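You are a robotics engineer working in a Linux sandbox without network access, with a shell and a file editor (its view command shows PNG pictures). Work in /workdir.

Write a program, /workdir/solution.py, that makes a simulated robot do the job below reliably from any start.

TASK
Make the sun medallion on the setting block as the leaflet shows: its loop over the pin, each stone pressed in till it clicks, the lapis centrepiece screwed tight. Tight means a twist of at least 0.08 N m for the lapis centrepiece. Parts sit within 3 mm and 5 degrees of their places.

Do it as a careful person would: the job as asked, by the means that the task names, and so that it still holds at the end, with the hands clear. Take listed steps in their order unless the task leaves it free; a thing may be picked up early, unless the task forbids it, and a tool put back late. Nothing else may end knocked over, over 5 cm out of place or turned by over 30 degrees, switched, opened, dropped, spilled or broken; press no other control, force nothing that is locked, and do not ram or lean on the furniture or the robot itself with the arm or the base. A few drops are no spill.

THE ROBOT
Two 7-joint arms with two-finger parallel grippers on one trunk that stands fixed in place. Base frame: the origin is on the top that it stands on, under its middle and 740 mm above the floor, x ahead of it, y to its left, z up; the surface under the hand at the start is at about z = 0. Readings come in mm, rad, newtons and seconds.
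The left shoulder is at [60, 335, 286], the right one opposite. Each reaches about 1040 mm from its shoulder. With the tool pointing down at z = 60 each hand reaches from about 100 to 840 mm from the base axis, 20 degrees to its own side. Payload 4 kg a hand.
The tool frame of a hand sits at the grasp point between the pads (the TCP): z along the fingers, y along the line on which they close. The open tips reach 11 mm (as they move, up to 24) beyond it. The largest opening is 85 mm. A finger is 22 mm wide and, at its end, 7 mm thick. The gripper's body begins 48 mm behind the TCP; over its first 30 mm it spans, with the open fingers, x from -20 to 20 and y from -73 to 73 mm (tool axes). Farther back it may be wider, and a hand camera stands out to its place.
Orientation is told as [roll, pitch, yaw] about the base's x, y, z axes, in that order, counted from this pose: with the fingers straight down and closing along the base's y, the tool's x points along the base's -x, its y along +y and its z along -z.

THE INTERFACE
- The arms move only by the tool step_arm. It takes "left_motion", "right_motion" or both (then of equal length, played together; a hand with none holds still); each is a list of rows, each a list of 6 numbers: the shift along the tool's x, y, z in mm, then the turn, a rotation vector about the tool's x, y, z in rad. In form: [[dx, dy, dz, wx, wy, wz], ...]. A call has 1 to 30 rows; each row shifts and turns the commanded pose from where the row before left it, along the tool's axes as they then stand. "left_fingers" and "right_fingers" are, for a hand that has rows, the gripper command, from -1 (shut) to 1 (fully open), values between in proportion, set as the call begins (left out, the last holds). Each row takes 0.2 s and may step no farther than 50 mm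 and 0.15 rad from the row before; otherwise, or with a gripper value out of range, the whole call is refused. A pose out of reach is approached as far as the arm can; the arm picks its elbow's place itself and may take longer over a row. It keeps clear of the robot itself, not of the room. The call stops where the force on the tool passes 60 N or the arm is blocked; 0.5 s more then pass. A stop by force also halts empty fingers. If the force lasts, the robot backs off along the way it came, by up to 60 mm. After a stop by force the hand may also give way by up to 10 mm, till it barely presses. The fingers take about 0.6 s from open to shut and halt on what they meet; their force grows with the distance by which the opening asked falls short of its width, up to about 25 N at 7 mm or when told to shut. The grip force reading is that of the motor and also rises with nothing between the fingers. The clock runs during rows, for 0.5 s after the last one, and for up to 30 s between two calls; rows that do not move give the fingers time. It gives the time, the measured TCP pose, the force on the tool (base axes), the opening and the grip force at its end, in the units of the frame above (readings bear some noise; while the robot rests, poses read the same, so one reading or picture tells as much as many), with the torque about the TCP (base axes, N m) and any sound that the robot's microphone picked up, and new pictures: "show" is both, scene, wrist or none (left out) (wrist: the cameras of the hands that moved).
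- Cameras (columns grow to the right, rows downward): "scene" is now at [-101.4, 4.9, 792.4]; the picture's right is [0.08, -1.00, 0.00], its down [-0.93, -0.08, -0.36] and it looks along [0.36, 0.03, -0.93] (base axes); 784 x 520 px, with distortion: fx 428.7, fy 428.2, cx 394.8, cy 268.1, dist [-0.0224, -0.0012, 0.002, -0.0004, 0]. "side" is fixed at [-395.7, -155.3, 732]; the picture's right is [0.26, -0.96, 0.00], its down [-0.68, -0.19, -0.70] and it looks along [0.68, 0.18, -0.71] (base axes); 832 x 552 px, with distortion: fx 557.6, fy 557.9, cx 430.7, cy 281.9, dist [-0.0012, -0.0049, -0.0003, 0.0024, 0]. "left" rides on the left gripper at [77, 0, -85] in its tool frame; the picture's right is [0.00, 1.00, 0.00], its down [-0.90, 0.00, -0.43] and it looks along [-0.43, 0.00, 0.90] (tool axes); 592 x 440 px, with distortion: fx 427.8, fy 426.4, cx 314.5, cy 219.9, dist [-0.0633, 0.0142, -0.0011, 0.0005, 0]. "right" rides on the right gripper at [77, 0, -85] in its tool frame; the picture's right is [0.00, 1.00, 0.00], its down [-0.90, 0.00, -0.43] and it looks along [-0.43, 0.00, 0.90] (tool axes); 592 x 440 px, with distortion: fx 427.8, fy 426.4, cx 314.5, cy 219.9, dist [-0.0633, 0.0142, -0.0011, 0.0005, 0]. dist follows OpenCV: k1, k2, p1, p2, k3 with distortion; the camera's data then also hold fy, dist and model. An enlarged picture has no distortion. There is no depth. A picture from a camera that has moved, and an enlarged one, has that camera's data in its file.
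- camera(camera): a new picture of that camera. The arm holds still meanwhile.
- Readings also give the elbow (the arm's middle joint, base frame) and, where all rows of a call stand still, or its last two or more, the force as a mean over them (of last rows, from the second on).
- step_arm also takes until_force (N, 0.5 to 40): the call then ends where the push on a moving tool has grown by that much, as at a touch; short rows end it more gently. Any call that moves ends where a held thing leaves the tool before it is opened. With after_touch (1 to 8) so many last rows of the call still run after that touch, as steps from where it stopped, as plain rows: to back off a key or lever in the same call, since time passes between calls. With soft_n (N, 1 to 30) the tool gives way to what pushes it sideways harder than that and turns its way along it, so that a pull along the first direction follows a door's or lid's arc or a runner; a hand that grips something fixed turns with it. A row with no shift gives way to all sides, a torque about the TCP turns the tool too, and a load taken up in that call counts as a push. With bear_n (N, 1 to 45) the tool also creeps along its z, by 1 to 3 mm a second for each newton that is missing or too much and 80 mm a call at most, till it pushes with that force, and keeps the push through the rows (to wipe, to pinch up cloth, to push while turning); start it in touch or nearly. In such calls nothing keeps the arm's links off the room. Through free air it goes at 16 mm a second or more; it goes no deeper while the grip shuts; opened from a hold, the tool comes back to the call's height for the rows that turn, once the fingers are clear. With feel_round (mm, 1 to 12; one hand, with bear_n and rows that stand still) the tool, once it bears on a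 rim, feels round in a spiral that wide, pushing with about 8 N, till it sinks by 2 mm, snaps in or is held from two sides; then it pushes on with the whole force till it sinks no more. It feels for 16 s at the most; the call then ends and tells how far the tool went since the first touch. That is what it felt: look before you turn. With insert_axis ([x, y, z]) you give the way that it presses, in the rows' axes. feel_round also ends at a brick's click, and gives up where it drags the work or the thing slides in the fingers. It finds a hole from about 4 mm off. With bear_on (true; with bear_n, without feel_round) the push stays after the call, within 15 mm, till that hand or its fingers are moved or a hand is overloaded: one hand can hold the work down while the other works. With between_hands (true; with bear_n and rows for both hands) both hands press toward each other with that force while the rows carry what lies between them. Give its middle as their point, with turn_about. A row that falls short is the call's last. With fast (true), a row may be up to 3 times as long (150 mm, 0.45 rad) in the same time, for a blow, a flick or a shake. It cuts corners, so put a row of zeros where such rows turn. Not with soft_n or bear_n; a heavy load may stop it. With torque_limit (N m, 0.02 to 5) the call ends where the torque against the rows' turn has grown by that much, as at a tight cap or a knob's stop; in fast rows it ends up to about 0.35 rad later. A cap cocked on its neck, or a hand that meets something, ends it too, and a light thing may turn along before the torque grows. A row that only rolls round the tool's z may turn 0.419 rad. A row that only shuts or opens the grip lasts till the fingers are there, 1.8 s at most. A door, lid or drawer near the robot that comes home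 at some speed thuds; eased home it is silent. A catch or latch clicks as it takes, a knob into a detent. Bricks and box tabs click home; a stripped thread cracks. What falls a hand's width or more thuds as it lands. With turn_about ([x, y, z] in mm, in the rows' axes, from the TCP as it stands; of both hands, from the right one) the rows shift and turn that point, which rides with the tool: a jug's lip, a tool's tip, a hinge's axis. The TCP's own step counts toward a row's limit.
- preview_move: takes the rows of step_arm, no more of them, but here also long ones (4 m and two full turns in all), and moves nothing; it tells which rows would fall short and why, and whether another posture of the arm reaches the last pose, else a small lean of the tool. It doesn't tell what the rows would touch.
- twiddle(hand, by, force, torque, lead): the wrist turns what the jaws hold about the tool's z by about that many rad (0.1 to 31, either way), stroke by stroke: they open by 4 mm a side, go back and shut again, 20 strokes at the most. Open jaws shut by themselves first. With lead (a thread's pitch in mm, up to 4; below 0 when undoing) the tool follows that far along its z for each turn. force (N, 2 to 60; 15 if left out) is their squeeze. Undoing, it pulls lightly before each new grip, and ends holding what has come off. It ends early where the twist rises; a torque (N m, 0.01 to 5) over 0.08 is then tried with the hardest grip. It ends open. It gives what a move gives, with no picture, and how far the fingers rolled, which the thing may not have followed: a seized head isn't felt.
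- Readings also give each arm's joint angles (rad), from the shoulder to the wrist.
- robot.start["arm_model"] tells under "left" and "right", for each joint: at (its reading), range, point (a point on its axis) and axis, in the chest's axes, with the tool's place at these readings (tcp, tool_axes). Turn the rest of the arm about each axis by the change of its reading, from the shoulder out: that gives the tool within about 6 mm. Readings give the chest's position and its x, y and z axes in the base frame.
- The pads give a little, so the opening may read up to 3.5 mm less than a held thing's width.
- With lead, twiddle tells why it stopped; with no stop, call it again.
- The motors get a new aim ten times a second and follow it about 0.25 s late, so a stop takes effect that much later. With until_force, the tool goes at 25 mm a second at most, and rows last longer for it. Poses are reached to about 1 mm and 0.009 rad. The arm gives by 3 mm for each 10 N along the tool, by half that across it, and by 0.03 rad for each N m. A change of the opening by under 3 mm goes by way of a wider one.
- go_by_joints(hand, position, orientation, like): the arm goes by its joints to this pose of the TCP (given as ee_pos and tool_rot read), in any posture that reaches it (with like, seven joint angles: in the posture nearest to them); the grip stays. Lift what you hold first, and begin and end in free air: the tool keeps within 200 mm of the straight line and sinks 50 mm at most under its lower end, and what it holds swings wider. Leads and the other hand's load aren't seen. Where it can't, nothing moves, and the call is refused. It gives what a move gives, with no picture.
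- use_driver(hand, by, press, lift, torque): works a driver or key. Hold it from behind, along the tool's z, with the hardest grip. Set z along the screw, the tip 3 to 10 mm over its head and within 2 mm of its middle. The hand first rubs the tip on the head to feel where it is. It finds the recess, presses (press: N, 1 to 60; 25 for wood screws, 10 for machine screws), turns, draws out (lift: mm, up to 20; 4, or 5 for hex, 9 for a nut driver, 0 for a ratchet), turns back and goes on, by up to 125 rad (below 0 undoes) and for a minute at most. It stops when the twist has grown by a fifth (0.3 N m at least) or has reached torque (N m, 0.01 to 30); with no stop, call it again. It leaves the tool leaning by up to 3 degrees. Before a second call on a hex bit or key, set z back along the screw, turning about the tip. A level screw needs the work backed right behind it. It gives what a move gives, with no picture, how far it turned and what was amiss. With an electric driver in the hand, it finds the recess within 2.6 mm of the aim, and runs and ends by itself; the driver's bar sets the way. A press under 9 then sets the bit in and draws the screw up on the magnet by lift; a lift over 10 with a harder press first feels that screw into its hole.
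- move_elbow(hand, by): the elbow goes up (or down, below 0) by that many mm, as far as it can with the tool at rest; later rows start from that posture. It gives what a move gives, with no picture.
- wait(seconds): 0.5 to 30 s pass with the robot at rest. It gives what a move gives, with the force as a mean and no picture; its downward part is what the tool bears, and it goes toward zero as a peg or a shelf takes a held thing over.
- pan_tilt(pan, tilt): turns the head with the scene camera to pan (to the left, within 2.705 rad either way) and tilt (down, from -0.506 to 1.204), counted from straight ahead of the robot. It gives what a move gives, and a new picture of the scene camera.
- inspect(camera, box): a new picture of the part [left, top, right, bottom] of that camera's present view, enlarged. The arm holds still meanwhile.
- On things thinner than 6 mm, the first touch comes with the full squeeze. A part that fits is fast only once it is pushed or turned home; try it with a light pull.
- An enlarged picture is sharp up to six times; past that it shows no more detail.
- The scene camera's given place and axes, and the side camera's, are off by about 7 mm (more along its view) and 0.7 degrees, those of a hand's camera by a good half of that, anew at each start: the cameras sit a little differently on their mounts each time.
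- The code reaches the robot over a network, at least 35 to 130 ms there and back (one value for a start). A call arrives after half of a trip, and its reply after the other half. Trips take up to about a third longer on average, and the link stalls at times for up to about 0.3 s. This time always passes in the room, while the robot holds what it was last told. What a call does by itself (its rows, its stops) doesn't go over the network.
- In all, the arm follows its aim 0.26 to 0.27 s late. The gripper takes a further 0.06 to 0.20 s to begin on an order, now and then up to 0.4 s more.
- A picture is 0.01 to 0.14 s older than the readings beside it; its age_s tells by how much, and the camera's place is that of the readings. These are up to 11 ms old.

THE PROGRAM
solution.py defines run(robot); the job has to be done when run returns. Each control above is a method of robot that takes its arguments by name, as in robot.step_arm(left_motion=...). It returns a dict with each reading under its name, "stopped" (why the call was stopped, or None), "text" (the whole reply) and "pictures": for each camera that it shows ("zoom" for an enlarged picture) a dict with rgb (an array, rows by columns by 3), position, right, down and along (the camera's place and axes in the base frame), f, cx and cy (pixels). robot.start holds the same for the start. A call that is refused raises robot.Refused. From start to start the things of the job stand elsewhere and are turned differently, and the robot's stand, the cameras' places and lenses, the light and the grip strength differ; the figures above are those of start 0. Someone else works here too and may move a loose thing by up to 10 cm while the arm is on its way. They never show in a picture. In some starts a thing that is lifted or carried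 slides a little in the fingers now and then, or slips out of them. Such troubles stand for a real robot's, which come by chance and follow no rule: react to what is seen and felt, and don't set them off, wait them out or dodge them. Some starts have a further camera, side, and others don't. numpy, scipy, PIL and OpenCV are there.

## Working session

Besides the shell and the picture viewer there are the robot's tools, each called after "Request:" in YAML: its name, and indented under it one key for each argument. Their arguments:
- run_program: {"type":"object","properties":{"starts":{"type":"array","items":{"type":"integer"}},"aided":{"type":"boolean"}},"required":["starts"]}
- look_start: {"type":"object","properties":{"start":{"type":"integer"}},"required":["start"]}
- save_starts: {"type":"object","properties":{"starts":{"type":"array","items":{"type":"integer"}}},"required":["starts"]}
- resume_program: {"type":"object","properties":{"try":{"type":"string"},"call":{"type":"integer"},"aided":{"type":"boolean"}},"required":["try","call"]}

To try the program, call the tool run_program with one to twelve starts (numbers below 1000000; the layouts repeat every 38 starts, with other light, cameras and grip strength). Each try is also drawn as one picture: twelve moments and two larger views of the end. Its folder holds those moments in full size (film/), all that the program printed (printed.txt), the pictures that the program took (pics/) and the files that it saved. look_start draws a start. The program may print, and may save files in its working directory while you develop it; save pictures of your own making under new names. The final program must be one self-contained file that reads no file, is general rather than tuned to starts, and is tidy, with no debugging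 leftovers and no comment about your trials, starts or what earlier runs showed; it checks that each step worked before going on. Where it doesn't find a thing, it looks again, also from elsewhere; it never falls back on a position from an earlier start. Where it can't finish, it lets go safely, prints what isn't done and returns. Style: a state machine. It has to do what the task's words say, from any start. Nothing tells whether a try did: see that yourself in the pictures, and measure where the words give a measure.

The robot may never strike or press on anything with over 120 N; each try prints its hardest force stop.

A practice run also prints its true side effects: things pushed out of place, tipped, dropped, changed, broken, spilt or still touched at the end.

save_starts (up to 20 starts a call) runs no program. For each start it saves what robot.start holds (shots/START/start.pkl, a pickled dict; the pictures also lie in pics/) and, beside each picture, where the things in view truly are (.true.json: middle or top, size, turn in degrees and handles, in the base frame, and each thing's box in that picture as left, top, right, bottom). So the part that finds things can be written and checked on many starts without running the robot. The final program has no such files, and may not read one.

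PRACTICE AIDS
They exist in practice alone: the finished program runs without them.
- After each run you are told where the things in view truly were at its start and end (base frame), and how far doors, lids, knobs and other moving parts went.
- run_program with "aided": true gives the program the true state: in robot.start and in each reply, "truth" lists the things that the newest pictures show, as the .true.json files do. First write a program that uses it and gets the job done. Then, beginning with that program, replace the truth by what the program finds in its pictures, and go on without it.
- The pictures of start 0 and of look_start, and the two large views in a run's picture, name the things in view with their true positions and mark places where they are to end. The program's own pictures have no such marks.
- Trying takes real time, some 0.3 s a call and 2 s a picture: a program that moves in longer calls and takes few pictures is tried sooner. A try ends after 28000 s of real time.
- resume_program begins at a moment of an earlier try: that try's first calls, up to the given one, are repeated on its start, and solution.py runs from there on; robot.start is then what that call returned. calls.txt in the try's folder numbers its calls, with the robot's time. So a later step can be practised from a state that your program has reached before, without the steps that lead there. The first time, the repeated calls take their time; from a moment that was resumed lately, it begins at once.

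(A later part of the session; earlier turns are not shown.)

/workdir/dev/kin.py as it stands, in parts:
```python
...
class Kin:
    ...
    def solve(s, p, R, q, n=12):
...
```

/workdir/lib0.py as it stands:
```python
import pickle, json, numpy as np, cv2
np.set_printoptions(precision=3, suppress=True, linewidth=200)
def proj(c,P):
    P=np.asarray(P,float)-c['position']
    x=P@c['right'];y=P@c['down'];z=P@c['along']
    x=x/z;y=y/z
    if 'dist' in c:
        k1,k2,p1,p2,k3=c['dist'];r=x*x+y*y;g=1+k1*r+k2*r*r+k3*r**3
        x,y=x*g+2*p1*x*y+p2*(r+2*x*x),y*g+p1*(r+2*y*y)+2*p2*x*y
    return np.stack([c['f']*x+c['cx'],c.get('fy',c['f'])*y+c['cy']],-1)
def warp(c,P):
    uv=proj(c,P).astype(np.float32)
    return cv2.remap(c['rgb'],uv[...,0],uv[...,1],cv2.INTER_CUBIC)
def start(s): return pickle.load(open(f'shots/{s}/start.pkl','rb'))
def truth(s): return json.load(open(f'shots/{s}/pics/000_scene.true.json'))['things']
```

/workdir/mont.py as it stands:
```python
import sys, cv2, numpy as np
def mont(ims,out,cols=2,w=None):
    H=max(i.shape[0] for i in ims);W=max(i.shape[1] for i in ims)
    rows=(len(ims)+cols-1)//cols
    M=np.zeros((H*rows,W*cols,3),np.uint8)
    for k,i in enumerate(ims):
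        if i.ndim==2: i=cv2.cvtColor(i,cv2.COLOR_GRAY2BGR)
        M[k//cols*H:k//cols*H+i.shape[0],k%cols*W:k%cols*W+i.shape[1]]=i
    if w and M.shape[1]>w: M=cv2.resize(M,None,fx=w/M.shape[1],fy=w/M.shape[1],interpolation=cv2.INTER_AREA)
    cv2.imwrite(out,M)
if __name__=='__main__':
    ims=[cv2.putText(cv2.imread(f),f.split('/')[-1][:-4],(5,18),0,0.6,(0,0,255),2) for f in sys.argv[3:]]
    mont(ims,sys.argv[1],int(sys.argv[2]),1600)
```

```bash
cd /workdir; cat > dev/p1_head.py <<'E'
"""Assembles the sun medallion: plate on the setting block, eight stones, lapis centrepiece.

Lengths are in mm and angles in rad, in the robot's base frame unless said otherwise.
"""
import cv2
import numpy as np
from scipy.ndimage import map_coordinates
from scipy.optimize import least_squares
from scipy.spatial.transform import Rotation

# ---------------------------------------------------------------------------- the parts

BLOCK_TOP, BLOCK_RADIUS = 45.0, 71.5
PIN_TOP = BLOCK_TOP + 9.5
PINS = ((62.0, 0.0), (52.5, np.radians(101.25)), (52.5, np.radians(-101.25)))  # radius, bearing; loop pin first

PLATE_RADIUS, PLATE_REACH, PLATE_EDGE = 49.35, 69.5, 1.5
LONG_RAY, SHORT_RAY = (68.45, 5.6, 0.5), (61.45, 5.7, 0.5)  # tip radius, half widths at r = 47 and at the tip
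LOOP_AT, LOOP_OUTER, LOOP_INNER = 62.0, 7.4, 4.1
SEAT_CIRCLE = 36.4

# The leaflet's steps in their order: the stone, and its seat's bearing from the loop in degrees.
SEATS = (("carnelian", 22.5), ("carnelian", -22.5), ("howlite", 67.5), ("howlite", -67.5),
         ("turquoise", 112.5), ("turquoise", -112.5), ("amethyst", 157.5), ("amethyst", -157.5))

# Direction of each gem's tint against grey, as the angle of (log red/green, log blue/green) in degrees.
HUES = {"carnelian": -12, "amethyst": 58, "lapis": 106, "turquoise": 179}
BRASS_HUE = -75

LEAFLET_HALF, LEAFLET_RUN, LEAFLET_TOP, LEAFLET_DEPTH = 210.0, 134.0, 265.0, 193.0

# ---------------------------------------------------------------------------- the robot

TOOL_DOWN = np.diag([-1.0, 1.0, -1.0])
UP = np.array([0.0, 0.0, 1.0])
FULL_GAP = 85.0


# ---------------------------------------------------------------------------- geometry

def turn(angle):
    """Rotation about the vertical."""
    c, s = np.cos(angle), np.sin(angle)
    return np.array([[c, -s, 0.0], [s, c, 0.0], [0.0, 0.0, 1.0]])


def rotation(vector):
    return Rotation.from_rotvec(vector).as_matrix()


def wrap(angle):
    return (angle + np.pi) % (2 * np.pi) - np.pi


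def radial(angle):
    """Level unit vectors at the given bearings."""
    angle = np.asarray(angle, float)
    return np.stack([np.cos(angle), np.sin(angle), np.zeros_like(angle)], -1)


def at_height(point, z):
    return np.array([point[0], point[1], z], float)


def level_distance(a, b):
    return np.linalg.norm((np.asarray(a)[..., :2] - np.asarray(b)[..., :2]), axis=-1)


def tool_axes(yaw, lean=0.0):
    """Axes of a tool that points down, turned by yaw and leant about the line on which it closes."""
    return turn(yaw) @ rotation([0.0, lean, 0.0]) @ TOOL_DOWN


def tip_reach(gap):
    """How far the fingertips stand beyond the TCP at this opening."""
    return float(np.interp(gap, [0, 17, 29, 51, 70, 85], [23.7, 24.1, 23.6, 20.8, 16.2, 10.8]))


def chain(start, end, radius, count):
    """Balls (x, y, z, radius) along a line."""
    return np.c_[np.linspace(start, end, count), np.full(count, float(radius))]


E
cat > dev/p2_vision.py <<'E'
# ---------------------------------------------------------------------------- pictures

class View:
    """A picture with its camera, corrected by a mounting error (shift and turn in the camera's axes)."""

    def __init__(self, picture, mount=None, hides=()):
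        self.rgb = picture["rgb"]
        self.focal = np.array([picture["f"], picture.get("fy", picture["f"])])
        self.centre = np.array([picture["cx"], picture["cy"]])
        self.dist = picture.get("dist")
        self.given_origin = np.array(picture["position"], float)
        self.given_axes = Rotation.from_matrix(
            np.array([picture["right"], picture["down"], picture["along"]]).T).as_matrix()
        self.set_mount(np.zeros(6) if mount is None else mount)
        self.clear = np.full(self.rgb.shape[:2], 255, np.uint8)
        for hull in hides:
            self.hide(hull)

    def set_mount(self, mount):
        self.origin = self.given_origin + self.given_axes @ mount[:3]
        self.axes = self.given_axes @ rotation(mount[3:])

    def project(self, points):
        local = (np.asarray(points, float) - self.origin) @ self.axes
        depth = np.maximum(local[..., 2], 1.0)
        x, y = np.clip(local[..., 0] / depth, -2.2, 2.2), np.clip(local[..., 1] / depth, -2.2, 2.2)
        if self.dist is not None:
            k1, k2, p1, p2, _ = self.dist
            r = np.minimum(x * x + y * y, 1.6)
            gain = 1 + k1 * r + k2 * r * r
            x, y = x * gain + 2 * p1 * x * y + p2 * (r + 2 * x * x), y * gain + p1 * (r + 2 * y * y) + 2 * p2 * x * y
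        return np.stack([x, y], -1) * self.focal + self.centre

    def hide(self, corners):
        """Marks what lies behind a convex body as not seen."""
        corners = corners[(corners - self.origin) @ self.axes[:, 2] > 10]
        if len(corners) >= 3:
            cv2.fillConvexPoly(self.clear, cv2.convexHull(np.int32(np.round(self.project(corners)))), 0)

    def hide_balls(self, balls):
        """Marks what lies behind these balls as not seen."""
        ring = radial(np.arange(10) * np.pi / 5)
        for ball in balls:
            ray = ball[:3] - self.origin
            if ray @ self.axes[:, 2] > ball[3]:
                across = np.linalg.svd(ray[None])[2][1:]
                self.hide(ball[:3] + ball[3] * ring[:, :2] @ across)

    def sees(self, pixels, border=2):
        height, width = self.clear.shape
        u, v = pixels[..., 0], pixels[..., 1]
        inside = (u >= border) & (v >= border) & (u < width - 1 - border) & (v < height - 1 - border)
        return inside & (self.clear[np.clip(v, 0, height - 1).astype(int), np.clip(u, 0, width - 1).astype(int)] > 0)

    def from_above(self, middle, half, z, step):
        """The plane at height z redrawn as a map: colours, where it is seen, and each cell's place."""
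        offsets = np.arange(-half, half + step / 2, step)
        x, y = np.meshgrid(middle[0] + offsets, middle[1] + offsets)
        places = np.dstack([x, y, np.full_like(x, z)])
        pixels = self.project(places).astype(np.float32)
        cell = step * self.focal[0] / np.linalg.norm(at_height(middle, z) - self.origin)
        source = cv2.GaussianBlur(self.rgb, (0, 0), max(0.5, 0.4 * cell))
        colours = cv2.remap(source, pixels[..., 0], pixels[..., 1], cv2.INTER_LINEAR, borderMode=cv2.BORDER_REPLICATE)
        return colours, self.sees(pixels), places


def sample(image, pixels):
    return map_coordinates(image, [pixels[..., 1], pixels[..., 0]], order=1, mode="nearest")


def tint(colours, grey):
    """Log ratios against a grey: red to green, blue to green, and brightness."""
    logs = np.log((np.asarray(colours, np.float32) + 10) / (np.asarray(grey, np.float32) + 10))
    return logs[..., 0] - logs[..., 1], logs[..., 2] - logs[..., 1], logs.mean(-1)


def has_hue(red, blue, hue, strength, spread=23):
    off = wrap(np.arctan2(blue, red) - np.radians(hue))
    return (np.abs(off) < np.radians(spread)) & (np.hypot(red, blue) > strength)


def table_grey(colours, seen=None):
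    """The colour of the bare table: the median of the nearly neutral, middling bright pixels."""
    colours = (colours.reshape(-1, 3) if seen is None else colours[seen])[::5].astype(np.float32)
    red, blue, _ = tint(colours, [128, 133, 139])
    plain = (np.hypot(red, blue) < 0.14) & (colours[:, 1] > 75) & (colours[:, 1] < 200)
    return np.median(colours[plain], 0) if plain.sum() > 20 else np.array([135.0, 140.0, 146.0])


def ring_kernel(inner, outer, step):
    n = int(np.ceil(outer / step))
    r = np.hypot(*np.mgrid[-n:n + 1, -n:n + 1]) * step
    kernel = ((r >= inner) & (r <= outer)).astype(np.float32)
    return kernel / kernel.sum()


def share(mask, inner, outer, step):
    """For each cell, how much of the ring round it lies in the mask."""
    return cv2.filter2D(mask.astype(np.float32), -1, ring_kernel(inner, outer, step), borderType=cv2.BORDER_CONSTANT)


# ---------------------------------------------------------------------------- finding things roughly

class Leaflet:
    """The standing card, by the middle of its foot and the level direction in which it leans away."""

    def __init__(self, foot, facing):
        self.foot, self.facing = at_height(foot, 0.0), facing
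        self.back, self.side = radial(facing), radial(facing + np.pi / 2)

    def corners(self, margin=0.0):
        top = self.back * LEAFLET_RUN + UP * (LEAFLET_TOP + margin)
        return np.array([self.foot + s * (LEAFLET_HALF + margin) * self.side + p
                         for s in (-1, 1) for p in (-margin * self.back, top, LEAFLET_DEPTH * self.back)])


def find_leaflet(view):
    """Fits the card's bright face; None if nothing like it is in view."""
    grey = table_grey(view.rgb, view.clear > 0)
    red, blue, bright = tint(cv2.GaussianBlur(view.rgb, (0, 0), 1.0), grey)
    paper = np.clip(bright / 0.25, 0, 1) * (np.hypot(red, blue) < 0.17)
    seen = (view.clear > 0).astype(np.float32)
    slope = np.hypot(LEAFLET_RUN, LEAFLET_TOP)

    def border(inset):
        across, up = np.linspace(-1, 1, 16) * (LEAFLET_HALF - inset), np.linspace(inset, slope - inset, 10)
        return np.array([(a, u) for a in across for u in up[[0, -1]]] + [(a, u) for a in across[[0, -1]] for u in up])

    def score(poses, inset):
        back, side = radial(poses[:, 2])[:, None], radial(poses[:, 2] + np.pi / 2)[:, None]
        foot = np.c_[poses[:, :2], np.zeros(len(poses))][:, None]
        means = []
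        for spots in (border(inset), border(-inset)):
            points = foot + side * spots[:, :1] + (back * LEAFLET_RUN + UP * LEAFLET_TOP) * spots[:, 1:] / slope
            pixels = view.project(points)
            weight = view.sees(pixels)
            means.append((sample(paper * seen, pixels) * weight).sum(1) / (weight.sum(1) + 8))
        return means[0] - means[1]

    best, value = np.array([420.0, 0.0, 0.0]), 0.0
    for span, swing, counts, inset in ((330, 1.2, (27, 27, 17), 22), (36, 0.16, (11, 11, 11), 10), (9, 0.04, (7, 7, 9), 5)):
        spreads = [np.linspace(-s, s, n) for s, n in zip((span, span, swing), counts)]
        poses = best + np.stack(np.meshgrid(*spreads), -1).reshape(-1, 3)
        values = score(poses, inset)
        best, value = poses[values.argmax()], values.max()
    return Leaflet(best[:2], best[2]) if value > 0.3 else None


def find_block(view, middle, half):
    """The middle of the block's brown top, or None."""
    step = 3.0
    colours, seen, places = view.from_above(middle, half, BLOCK_TOP, step)
    red, blue, bright = tint(colours, table_grey(colours, seen))
    brown = (red - blue > 0.16) & (red - blue < 0.75) & (red > 0.07) & (bright < -0.2) & seen
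    score = share(brown, 0, BLOCK_RADIUS - 3, step) - share(brown, BLOCK_RADIUS + 5, BLOCK_RADIUS + 25, step)
    best = np.unravel_index(score.argmax(), score.shape)
    return places[best] if score[best] > 0.5 else None


def plate_shape(x, y):
    """Whether points in the plate's own axes (x toward the loop) lie on it."""
    r, bearing = np.hypot(x, y), np.arctan2(y, x)
    ray = np.round(bearing / (np.pi / 8)).astype(int)
    along, across = r * np.cos(bearing - ray * np.pi / 8), np.abs(r * np.sin(bearing - ray * np.pi / 8))
    tip = np.where(ray % 2, SHORT_RAY[0], LONG_RAY[0])
    on_ray = (ray != 0) & (along < tip) & (across < 0.5 + 5.2 * (tip - along) / (tip - 47))
    loop = np.hypot(x - LOOP_AT, y)
    on_loop = (loop > LOOP_INNER) & ((loop < LOOP_OUTER) | ((np.abs(y) < 2.7) & (x > 0) & (x < LOOP_AT)))
    return (r < PLATE_RADIUS) | on_ray | on_loop


def brass_mask(colours, grey):
    red, blue, bright = tint(colours, grey)
    glare = (colours.min(-1) > 235) | ((colours[..., 1] > 235) & (blue < -0.12))
    return has_hue(red, blue, BRASS_HUE, 0.33) | glare


def find_plate(view, middle, half, z=0.0):
    """The plate's middle, the bearing of its loop and how clearly that stands out; None if it isn't seen."""
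    step = 2.0
    colours, seen, places = view.from_above(middle, half + 90, z + PLATE_EDGE, step)
    grey = table_grey(view.rgb, view.clear > 0)
    brass = brass_mask(colours, grey) & seen
    tinted = brass & (colours.min(-1) <= 235)
    score = (share(brass, 0, 48, step) - 3 * share(seen & ~brass, 0, 46, step) * 0.5
             - 2 * share(brass, 72, 84, step) - (share(tinted, 0, 60, step) < 0.1))
    score[np.abs(places[..., :2] - middle[:2]).max(-1) > half] = -9
    best = np.unravel_index(score.argmax(), score.shape)
    if score[best] < 0.2:
        return None

    # The rays and the loop settle the turn, and with it the middle.
    centre, step = places[best], 0.5
    colours, seen, places = view.from_above(centre, 84, z + PLATE_EDGE, step)
    vote = cv2.GaussianBlur(np.where(seen, brass_mask(colours, grey) - 0.5, 0).astype(np.float32), (0, 0), 1.0)
    radii, bearings = np.arange(50.0, 71.0)[:, None], np.arange(360) * np.pi / 180
    x, y = radii * np.cos(bearings), radii * np.sin(bearings)
    template = np.fft.rfft(plate_shape(x, y) - 0.5).conj()
    shifts = np.stack(np.meshgrid(*[np.arange(-9, 9.1, 1.5)] * 2), -1).reshape(-1, 2)
    matches = np.array([np.fft.irfft(np.fft.rfft(sample(vote, (np.dstack([x, y]) + s + 84) / step)) * template).sum(0)
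                        for s in shifts]) / (x.size / 4)
    shift, degree = np.unravel_index(matches.argmax(), matches.shape)
    rival = matches[shift][np.abs(wrap(bearings - bearings[degree])) > 0.25].max()
    return at_height(centre[:2] + shifts[shift], z), wrap(bearings[degree]), matches.max() - rival


def find_gems(view, middle, half, step):
    """The stones and the centrepiece that lie on the grey table, as (kind, place)."""
    colours, seen, places = view.from_above(middle, half, 9.0, step)
    grey = table_grey(colours, seen)
    red, blue, bright = tint(colours, grey)
    plain = seen & (np.hypot(red, blue) < 0.09) & (bright > -0.75)
    filled = np.where(plain[..., None], colours, np.uint8(grey))
    small = cv2.resize(filled, None, fx=step / 3, fy=step / 3, interpolation=cv2.INTER_AREA)
    ground = cv2.resize(cv2.medianBlur(small, 15), colours.shape[1::-1])
    red, blue, bright = tint(colours, ground)
    masks = {kind: has_hue(red, blue, hue, 0.3) & (bright > -1.3) for kind, hue in HUES.items()}
    masks["howlite"] = (bright > 0.16) & (np.hypot(red, blue) < 0.2)
    found = []
    for kind, mask in masks.items():
        radius = 13.0 if kind == "lapis" else 8.0
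        mask = cv2.morphologyEx(np.uint8(mask & seen), cv2.MORPH_CLOSE, np.uint8(ring_kernel(0, 2.5, step) > 0))
        count, labels, stats, _ = cv2.connectedComponentsWithStats(mask)
        for label in range(1, count):
            area = stats[label, cv2.CC_STAT_AREA] * step ** 2 / (np.pi * radius ** 2)
            if not 0.35 < area < 2.6 or stats[label, 2:4].max() * step > 4 * radius:
                continue
            blob = labels == label
            place = places[blob].mean(0)
            away = level_distance(places, place)
            around = (away > radius + 8) & (away < radius + 18)
            if (plain & around).sum() > 0.3 * around.sum() and (plain & around).sum() > 0.5 * (seen & around).sum():
                if kind != "howlite" or (bright[around & plain] > 0.12).mean() < 0.15:
                    found.append((kind, at_height(place, 0.0)))
    return found


E
cat > dev/p3_body.py <<'E'
# ---------------------------------------------------------------------------- the robot's body

class Arm:
    """Kinematics of one arm, on batches of joint angles."""

    UPPER, FORE, WRIST, SIDESTEP = 420.8, 314.4, 309.5, 24.6

    def __init__(self, start, name):
        model, chest = start["arm_model"][name], np.array(start["chest position"])
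        self.side = 1 if name == "left" else -1
        self.at = np.array(model["at"])
        self.low, self.high = np.array(model["range"]).T
        self.points = np.array(model["point"]) + chest
        self.lines = np.array(model["axis"]) / np.linalg.norm(model["axis"], axis=1)[:, None]
        self.tcp = np.array(model["tcp"]) + chest
        self.axes = Rotation.from_matrix(np.array(model["tool_axes"]).T).as_matrix()
        self.shoulder = at_height(self.points[0], self.points[1, 2])

    def forward(self, joints):
        """TCP, tool axes, and each joint's point and axis."""
        joints = np.atleast_2d(joints)
        turned, moved, points, lines = np.tile(np.eye(3), (len(joints), 1, 1)), np.zeros((len(joints), 3)), [], []
        for point, line, angle in zip(self.points, self.lines, (joints - self.at).T):
            points.append(turned @ point + moved)
            lines.append(turned @ line)
            cross = np.cross(np.eye(3), line)
            angle = angle[:, None, None]
            turned = turned @ (np.eye(3) + np.sin(angle) * cross + (1 - np.cos(angle)) * (cross @ cross))
            moved = points[-1] - turned @ point
        return turned @ self.tcp + moved, turned @ self.axes, np.stack(points, 1), np.stack(lines, 1)

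    def follow(self, joints, places, axes):
        """The postures nearest to these that reach the poses, and whether they do."""
        joints = np.array(joints, float, ndmin=2)
        for _ in range(10):
            tcp, now, points, lines = self.forward(joints)
            error = np.c_[(places - tcp) / 300, Rotation.from_matrix(axes @ now.transpose(0, 2, 1)).as_rotvec()]
            if np.abs(error).max() < 5e-4:
                break
            rates = np.concatenate([np.cross(lines, tcp[:, None] - points) / 300, lines], 2)
            step = (rates @ np.linalg.solve(rates.transpose(0, 2, 1) @ rates + 1e-3 * np.eye(6), error[..., None]))[..., 0]
            joints += step * np.minimum(1, 0.4 / (np.abs(step).max(1, keepdims=True) + 1e-9))
        return joints, np.linalg.norm(error, axis=1) < 5e-3

    def reach(self, places, axes):
        """Postures for these poses with the elbow up, over the line from the shoulder to the wrist."""
        places, axes = np.atleast_2d(places), np.reshape(axes, (-1, 3, 3))
        wrist = places - self.WRIST * axes[:, :, 2] - self.shoulder
        out, span = np.hypot(wrist[:, 0], wrist[:, 1]) + 1e-6, np.clip(np.linalg.norm(wrist, axis=1), 200, 730)
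        heading = np.arctan2(wrist[:, 1], wrist[:, 0]) - self.side * np.arcsin(np.minimum(self.SIDESTEP / out, 1))
        upper, fore = self.UPPER, self.FORE
        joints = np.zeros((len(places), 7))
        joints[:, 0] = -self.side * heading
        joints[:, 1] = np.arctan2(out, wrist[:, 2]) - np.arccos((upper ** 2 + span ** 2 - fore ** 2) / (2 * upper * span))
        joints[:, 3] = np.arccos((span ** 2 - upper ** 2 - fore ** 2) / (2 * upper * fore))
        pitch = np.arctan2((axes[:, :, 2] * radial(heading)).sum(1), axes[:, 2, 2]) % (2 * np.pi)
        joints[:, 5] = pitch - joints[:, 1] - joints[:, 3]
        _, now, _, lines = self.forward(joints)
        joints[:, 6] = np.arctan2((np.cross(now[:, :, 0], axes[:, :, 0]) * lines[:, 6]).sum(1),
                                  (now[:, :, 0] * axes[:, :, 0]).sum(1))
        joints, reached = self.follow(joints, places, axes)
        joints[:, 6] = wrap(joints[:, 6])
        return joints, reached

    def slack(self, joints):
        """How far each posture stays from the nearest joint limit."""
        return np.minimum(joints - self.low, self.high - joints).min(-1)

    def link_balls(self, points):
        """Balls that cover the upper arm, forearm and wrist, for each posture's joint points."""
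        balls = [(points[:, 1] + (points[:, 3] - points[:, 1]) * s, 58) for s in np.linspace(0.2, 0.8, 5)]
        balls += [(points[:, 3], 70)]
        balls += [(points[:, 3] + (points[:, 5] - points[:, 3]) * s, 46) for s in np.linspace(0.2, 0.85, 5)]
        balls += [(points[:, 5], 56)]
        return np.stack([np.c_[place, np.full(len(place), radius)] for place, radius in balls], 1)

    def column_balls(self):
        return np.r_[chain(at_height(self.shoulder, 15), at_height(self.shoulder, 240), 52, 8), [[*self.shoulder, 72]]]


def hand_balls(gap):
    """Balls that cover the hand in its tool frame; the fingertips come first."""
    tip, half = tip_reach(gap), gap / 2
    balls = [(x, s * (half + 3.5), tip - z, 4.5) for z in (4.5, 13) for s in (-1, 1) for x in (-7, 0, 7)]
    balls += [(x, s * (half + 8), tip - 26, 9) for s in (-1, 1) for x in (-4, 4)]
    balls += [(x, s * (half + 12), tip - 43, 13) for s in (-1, 1) for x in (-4, 4)]
    balls += [(x, s * (32 + 0.27 * gap), z, 18) for s in (-1, 1) for x in (-4, 4) for z in (-42, -66)]
    balls += [(0, s * 20, -72, 24) for s in (-1, 1)]
    balls += [(0, 0, z, 41) for z in (-105, -135, -170, -205, -240, -270)]
    balls += [(81, 0, -95, 22), (62, 0, -120, 18)] + [(55, y, -150, 21) for y in (-30, 0, 30)]
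    return np.array(balls, float)


def finger_hulls(gap, margin):
    """Convex bodies round the fingers, in the tool frame, as far as the hand's camera sees them."""
    tip, half = tip_reach(gap), gap / 2
    hulls = []
    for s in (-1, 1):
        pad = [(x * (11 + margin), s * y, z) for x in (-1, 1) for y, z in
               ((half - margin, tip + margin), (half + 8 + margin, tip + margin), (half + 16 + margin, tip - 8),
                (half - margin, tip - 45), (half + 20 + margin, tip - 45))]
        link = [(x * (18 + margin), s * y, z) for x in (-1, 1) for y, z in
                ((half - margin, tip - 36), (half + 28 + margin, tip - 30), (10, -60), (78, -60))]
        hulls += [np.array(pad, float), np.array(link, float)]
    return hulls


def mast_balls(pan):
    """The head's mast: its foot ring, and the plate and pole that turn with the pan."""
    foot = [(*radial(a)[:2] * 30, 20, 24) for a in np.arange(8) * np.pi / 4] + [(0, 0, 65, 36)]
    plate = [(x, y, 105, 17) for x in (-100, -78, -55, -30, 30, 55) for y in (-13, 13)]
    swinging = np.r_[plate, chain([0, 0, 115], [-180, 0, 790], 19, 28)]
    return np.r_[foot, np.c_[swinging[:, :3] @ turn(pan).T, swinging[:, 3]]]


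def placed(balls, places, axes):
    """Balls of a tool frame in the base frame, for each pose."""
    centres = places[:, None] + balls[:, :3] @ axes.transpose(0, 2, 1)
    return np.concatenate([centres, np.broadcast_to(balls[:, 3:], (*centres.shape[:2], 1))], 2)


def arm_balls(arm, joints, gap):
    """Balls that cover a whole arm in one posture."""
    tcp, axes, points, _ = arm.forward(joints)
    return np.r_[arm.column_balls(), arm.link_balls(points)[0], placed(hand_balls(gap), tcp, axes)[0]]


E
cat > mk.py <<'E'
import glob
def source(): return ''.join(open(f).read() for f in sorted(glob.glob('/workdir/dev/p[0-9]_*.py')))
open('/workdir/sol.py','w').write(source())
E
cat > t10.py <<'E'
import mk,time
from sol import *
from lib0 import start,truth
from mont import mont
np.set_printoptions(precision=1,suppress=True)
ims=[]
for s in range(40):
    d=start(s);T=truth(s);t0=time.time()
    v=View(d['pictures']['scene'])
    for h in('left','right'):
        b=arm_balls(Arm(d,h),d[h+'_joint angles'],85);b[:,3]+=10;v.hide_balls(b)
    b=mast_balls(d['head pan, tilt'][0]);b[:,3]+=6;v.hide_balls(b)
    L=find_leaflet(v);tl=[t for t in T if t['name']=='leaflet'][0];f=np.radians(tl['yaw']+90)
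    out=f"{s} leaf "+('NONE' if L is None else f"{(L.foot-(np.array(tl['centre'])*[1,1,0]-radial(f)*96.5))[:2]} {np.degrees(L.facing-f):.1f}")
    B=find_block(v,np.array([300,0.]),420);out+=f' blk {B[:2] if B is not None else None} d{(L.foot-B)@L.back:.0f}'
    v.hide(L.corners(6))
    P=find_plate(v,np.array([250,0.]),520);tp=T[0]
    out+=' plate '+('NONE' if P is None else f"{(P[0]-tp['centre'])[:2]} {np.degrees(wrap(P[1]-np.radians(tp['yaw']+90))):.0f} {P[2]:.3f}")
    v.hide(np.r_[B+radial(np.arange(16)*np.pi/8)*73,at_height(B,0)+radial(np.arange(16)*np.pi/8)*60])
    G=find_gems(v,np.array([200,0.]),560,1.5);miss=[];used=set()
    for t in T[1:-1]:
        m=[i for i,(k,p) in enumerate(G) if t['name'].startswith(k) and level_distance(p,t['centre'])<32]
        if m: used|=set(m)
        else: miss.append((t['name'][:4],t['centre'][:2],int(v.sees(v.project(np.array(t['centre']))))))
    print(out,'miss',miss,'extra',[(k[:4],p[:2].round().tolist()) for i,(k,p) in enumerate(G) if i not in used],f'{time.time()-t0:.1f}s')
    if s in(0,6,17,35):
        im=v.rgb[:,:,::-1].copy();im[v.clear==0,2]=255;ims.append(im)
mont(ims,'v/c.png',2,1300)
E
python3 t10.py
```

```text
0 leaf [7.5 7.2] -3.1 blk [282.  30.] d116 plate [2. 7.] 0 0.020 miss [('howl', [-111.0, -10.0], 0)] extra [('howl', [493.0, 85.0])] 2.4s
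1 leaf [11.2 -4.1] -2.3 blk [429.  60.] d104 plate [-4.5 -6.5] -0 0.003 miss [] extra [('howl', [508.0, 161.0])] 1.5s
2 leaf [10.1 -0.3] -0.0 blk [429.  63.] d122 plate [-3.5 -2.5] -0 0.014 miss [] extra [] 1.8s
3 leaf [-4.  -2.6] 0.0 blk [309. -15.] d110 plate [-11.   0.] -0 0.006 miss [] extra [('howl', [669.0, -375.0]), ('howl', [-85.0, -30.0]), ('howl', [-109.0, -23.0])] 2.1s
4 leaf [ 1.1 -1.8] -1.1 blk [276.  63.] d117 plate [-1.  3.] -136 0.000 miss [('carn', [92.0, 42.0], 0)] extra [] 1.4s
5 leaf [16.9  2.2] -1.7 blk [387.  15.] d119 plate [4.5 2.5] -1 0.003 miss [] extra [('howl', [496.0, 220.0])] 1.6s
6 leaf [16.5 31.3] -1.4 blk [291. 147.] d115 plate [17.  37.5] 179 0.000 miss [('carn', [212.0, -2.0], 1), ('carn', [141.0, 205.0], 1), ('howl', [310.0, -84.0], 1), ('howl', [192.0, 162.0], 1), ('turq', [80.0, -119.0], 1), ('turq', [81.0, -231.0], 1), ('amet', [301.0, -36.0], 1), ('amet', [306.0, 250.0], 1), ('lapi', [123.0, 151.0], 1)] extra [('carn', [219.0, 32.0]), ('carn', [152.0, 240.0]), ('amet', [307.0, -2.0]), ('amet', [318.0, 284.0]), ('lapi', [133.0, 185.0]), ('turq', [85.0, -193.0]), ('turq', [86.0, -82.0]), ('howl', [317.0, -50.0]), ('howl', [30.0, 56.0]), ('howl', [203.0, 196.0])] 1.8s
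7 leaf [4.4 4.7] 0.3 blk [429. -33.] d124 plate [-8.   1.5] 1 0.023 miss [] extra [] 1.9s
8 leaf [ 5.9 -1.6] -1.7 blk [282. 162.] d109 plate [-0.5 -3. ] 134 0.000 miss [] extra [] 1.6s
9 leaf [5.4 1.8] -1.3 blk [432.  63.] d115 plate [-0.5 -1. ] -90 0.000 miss [] extra [] 1.9s
10 leaf [10.4 -0.2] -1.7 blk [435.  60.] d115 plate [-2.  -2.5] 0 0.010 miss [] extra [] 1.7s
11 leaf [ 36.8 -18.7] 2.1 blk [444.  54.] d138 plate [ 8.5 -5.5] 0 0.016 miss [] extra [('howl', [567.0, 328.0])] 2.1s
12 leaf [20.1 13.1] -0.8 blk [291.  78.] d105 plate [10.5 12.5] -180 0.001 miss [] extra [] 1.3s
13 leaf [2.8 6.7] 0.3 blk [378.  21.] d126 plate [-6.   7.5] 0 0.012 miss [] extra [] 1.8s
14 leaf [7.6 6.3] -0.3 blk [429.  66.] d111 plate [-6.  3.] 0 0.008 miss [] extra [] 1.5s
15 leaf [ 4.6 -5.2] -0.3 blk [378. -90.] d121 plate [-5.5 -4.5] -180 0.000 miss [('amet', [157.0, -380.0], 0)] extra [] 1.9s
16 leaf [11.9 -8.4] -0.1 blk [333. 159.] d96 plate NONE miss [] extra [] 2.1s
17 leaf [20.3  6. ] -0.7 blk [246. 120.] d113 plate [16.5 12.5] -180 0.000 miss [('turq', [18.0, -135.0], 0)] extra [] 1.9s
18 leaf [21.5 13.8] -3.5 blk [390.  24.] d109 plate [ 6.5 13. ] -91 0.001 miss [] extra [('howl', [515.0, 265.0])] 1.8s
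19 leaf [ 9.9 -8.1] -0.3 blk [336. -42.] d122 plate [ 2.5 -9. ] -1 0.020 miss [] extra [] 1.3s
20 leaf [12.1  9.6] -2.3 blk [282. 171.] d107 plate [3.  8.5] -45 0.000 miss [] extra [] 1.3s
21 leaf [10.6 -8.9] 0.8 blk [189.   6.] d105 plate [ 5.  -6.5] 0 0.033 miss [('lapi', [-65.0, 64.0], 0)] extra [('howl', [732.0, -282.0]), ('howl', [-245.0, 19.0])] 1.4s
22 leaf [ 10.  -13.4] 0.0 blk [432. -45.] d98 plate [ -4. -16.] 1 0.006 miss [] extra [] 1.2s
23 leaf [ 42.7 -11.9] 0.3 blk [453. -42.] d128 plate [14.5 -6.5] -0 0.003 miss [] extra [('howl', [568.0, 167.0])] 1.3s
24 leaf [26.3 -1.2] 0.1 blk [348. 213.] d124 plate [14.5  2.5] -180 0.000 miss [] extra [] 1.2s
25 leaf [-0.4  1. ] -0.1 blk [315. -12.] d109 plate [-6.  5.] 1 0.009 miss [('turq', [398.0, -42.0], 0)] extra [] 1.1s
26 leaf [ 20.  -19.5] -1.6 blk [441. -57.] d125 plate [  1.5 -19. ] 45 0.000 miss [] extra [('howl', [50.0, -43.0])] 1.3s
27 leaf [16.3 18.3] -0.7 blk [342. 132.] d118 plate [ 7.5 16.5] 90 0.014 miss [] extra [] 1.2s
28 leaf [7.8 0.7] 0.8 blk [432. -33.] d91 plate [-5. -2.] 0 0.013 miss [] extra [('howl', [-99.0, 289.0])] 1.3s
29 leaf [-0.5  5.2] -0.4 blk [276.  30.] d112 plate [-2.5 16. ] 0 0.002 miss [] extra [('howl', [-268.0, 189.0])] 1.0s
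30 leaf [12.4  5.8] -3.0 blk [432.  66.] d105 plate [-1.5  2.5] 0 0.003 miss [] extra [('howl', [524.0, 251.0]), ('howl', [-102.0, 337.0])] 1.1s
31 leaf [ 5.4 10.7] -1.3 blk [429.  72.] d117 plate [-1.  8.] -180 0.000 miss [] extra [] 1.2s
32 leaf [4.5 5.1] 0.1 blk [375. -81.] d107 plate [-8.   2.5] 0 0.007 miss [] extra [] 1.0s
33 leaf [-15.8  12. ] 1.6 blk [414. -24.] d108 plate [-22.    7.5] 1 0.001 miss [] extra [] 0.9s
34 leaf [ 8.9 -0.6] 1.5 blk [279. 165.] d103 plate [-5.5 -1.5] 46 0.018 miss [] extra [] 1.0s
35 leaf [1.3 7.2] -0.5 blk [210. -39.] d109 plate [-2.5 11. ] 1 0.014 miss [] extra [('howl', [662.0, -284.0])] 1.0s
36 leaf [16.6  6.1] -0.4 blk [441. -30.] d96 plate [3.  3.5] -89 0.001 miss [] extra [] 1.0s
37 leaf [ 8.3 -2.3] -0.6 blk [333. 159.] d124 plate [-5. -6.] 1 0.001 miss [] extra [] 1.0s
38 leaf [1.5 0. ] -0.1 blk [282.  24.] d112 plate [1.5 8. ] 0 0.009 miss [('howl', [-111.0, -10.0], 1)] extra [] 0.9s
39 leaf [ 1.  -3.6] -0.4 blk [426.  60.] d93 plate [-3.5 -8.5] -1 0.001 miss [] extra [] 1.0s
```

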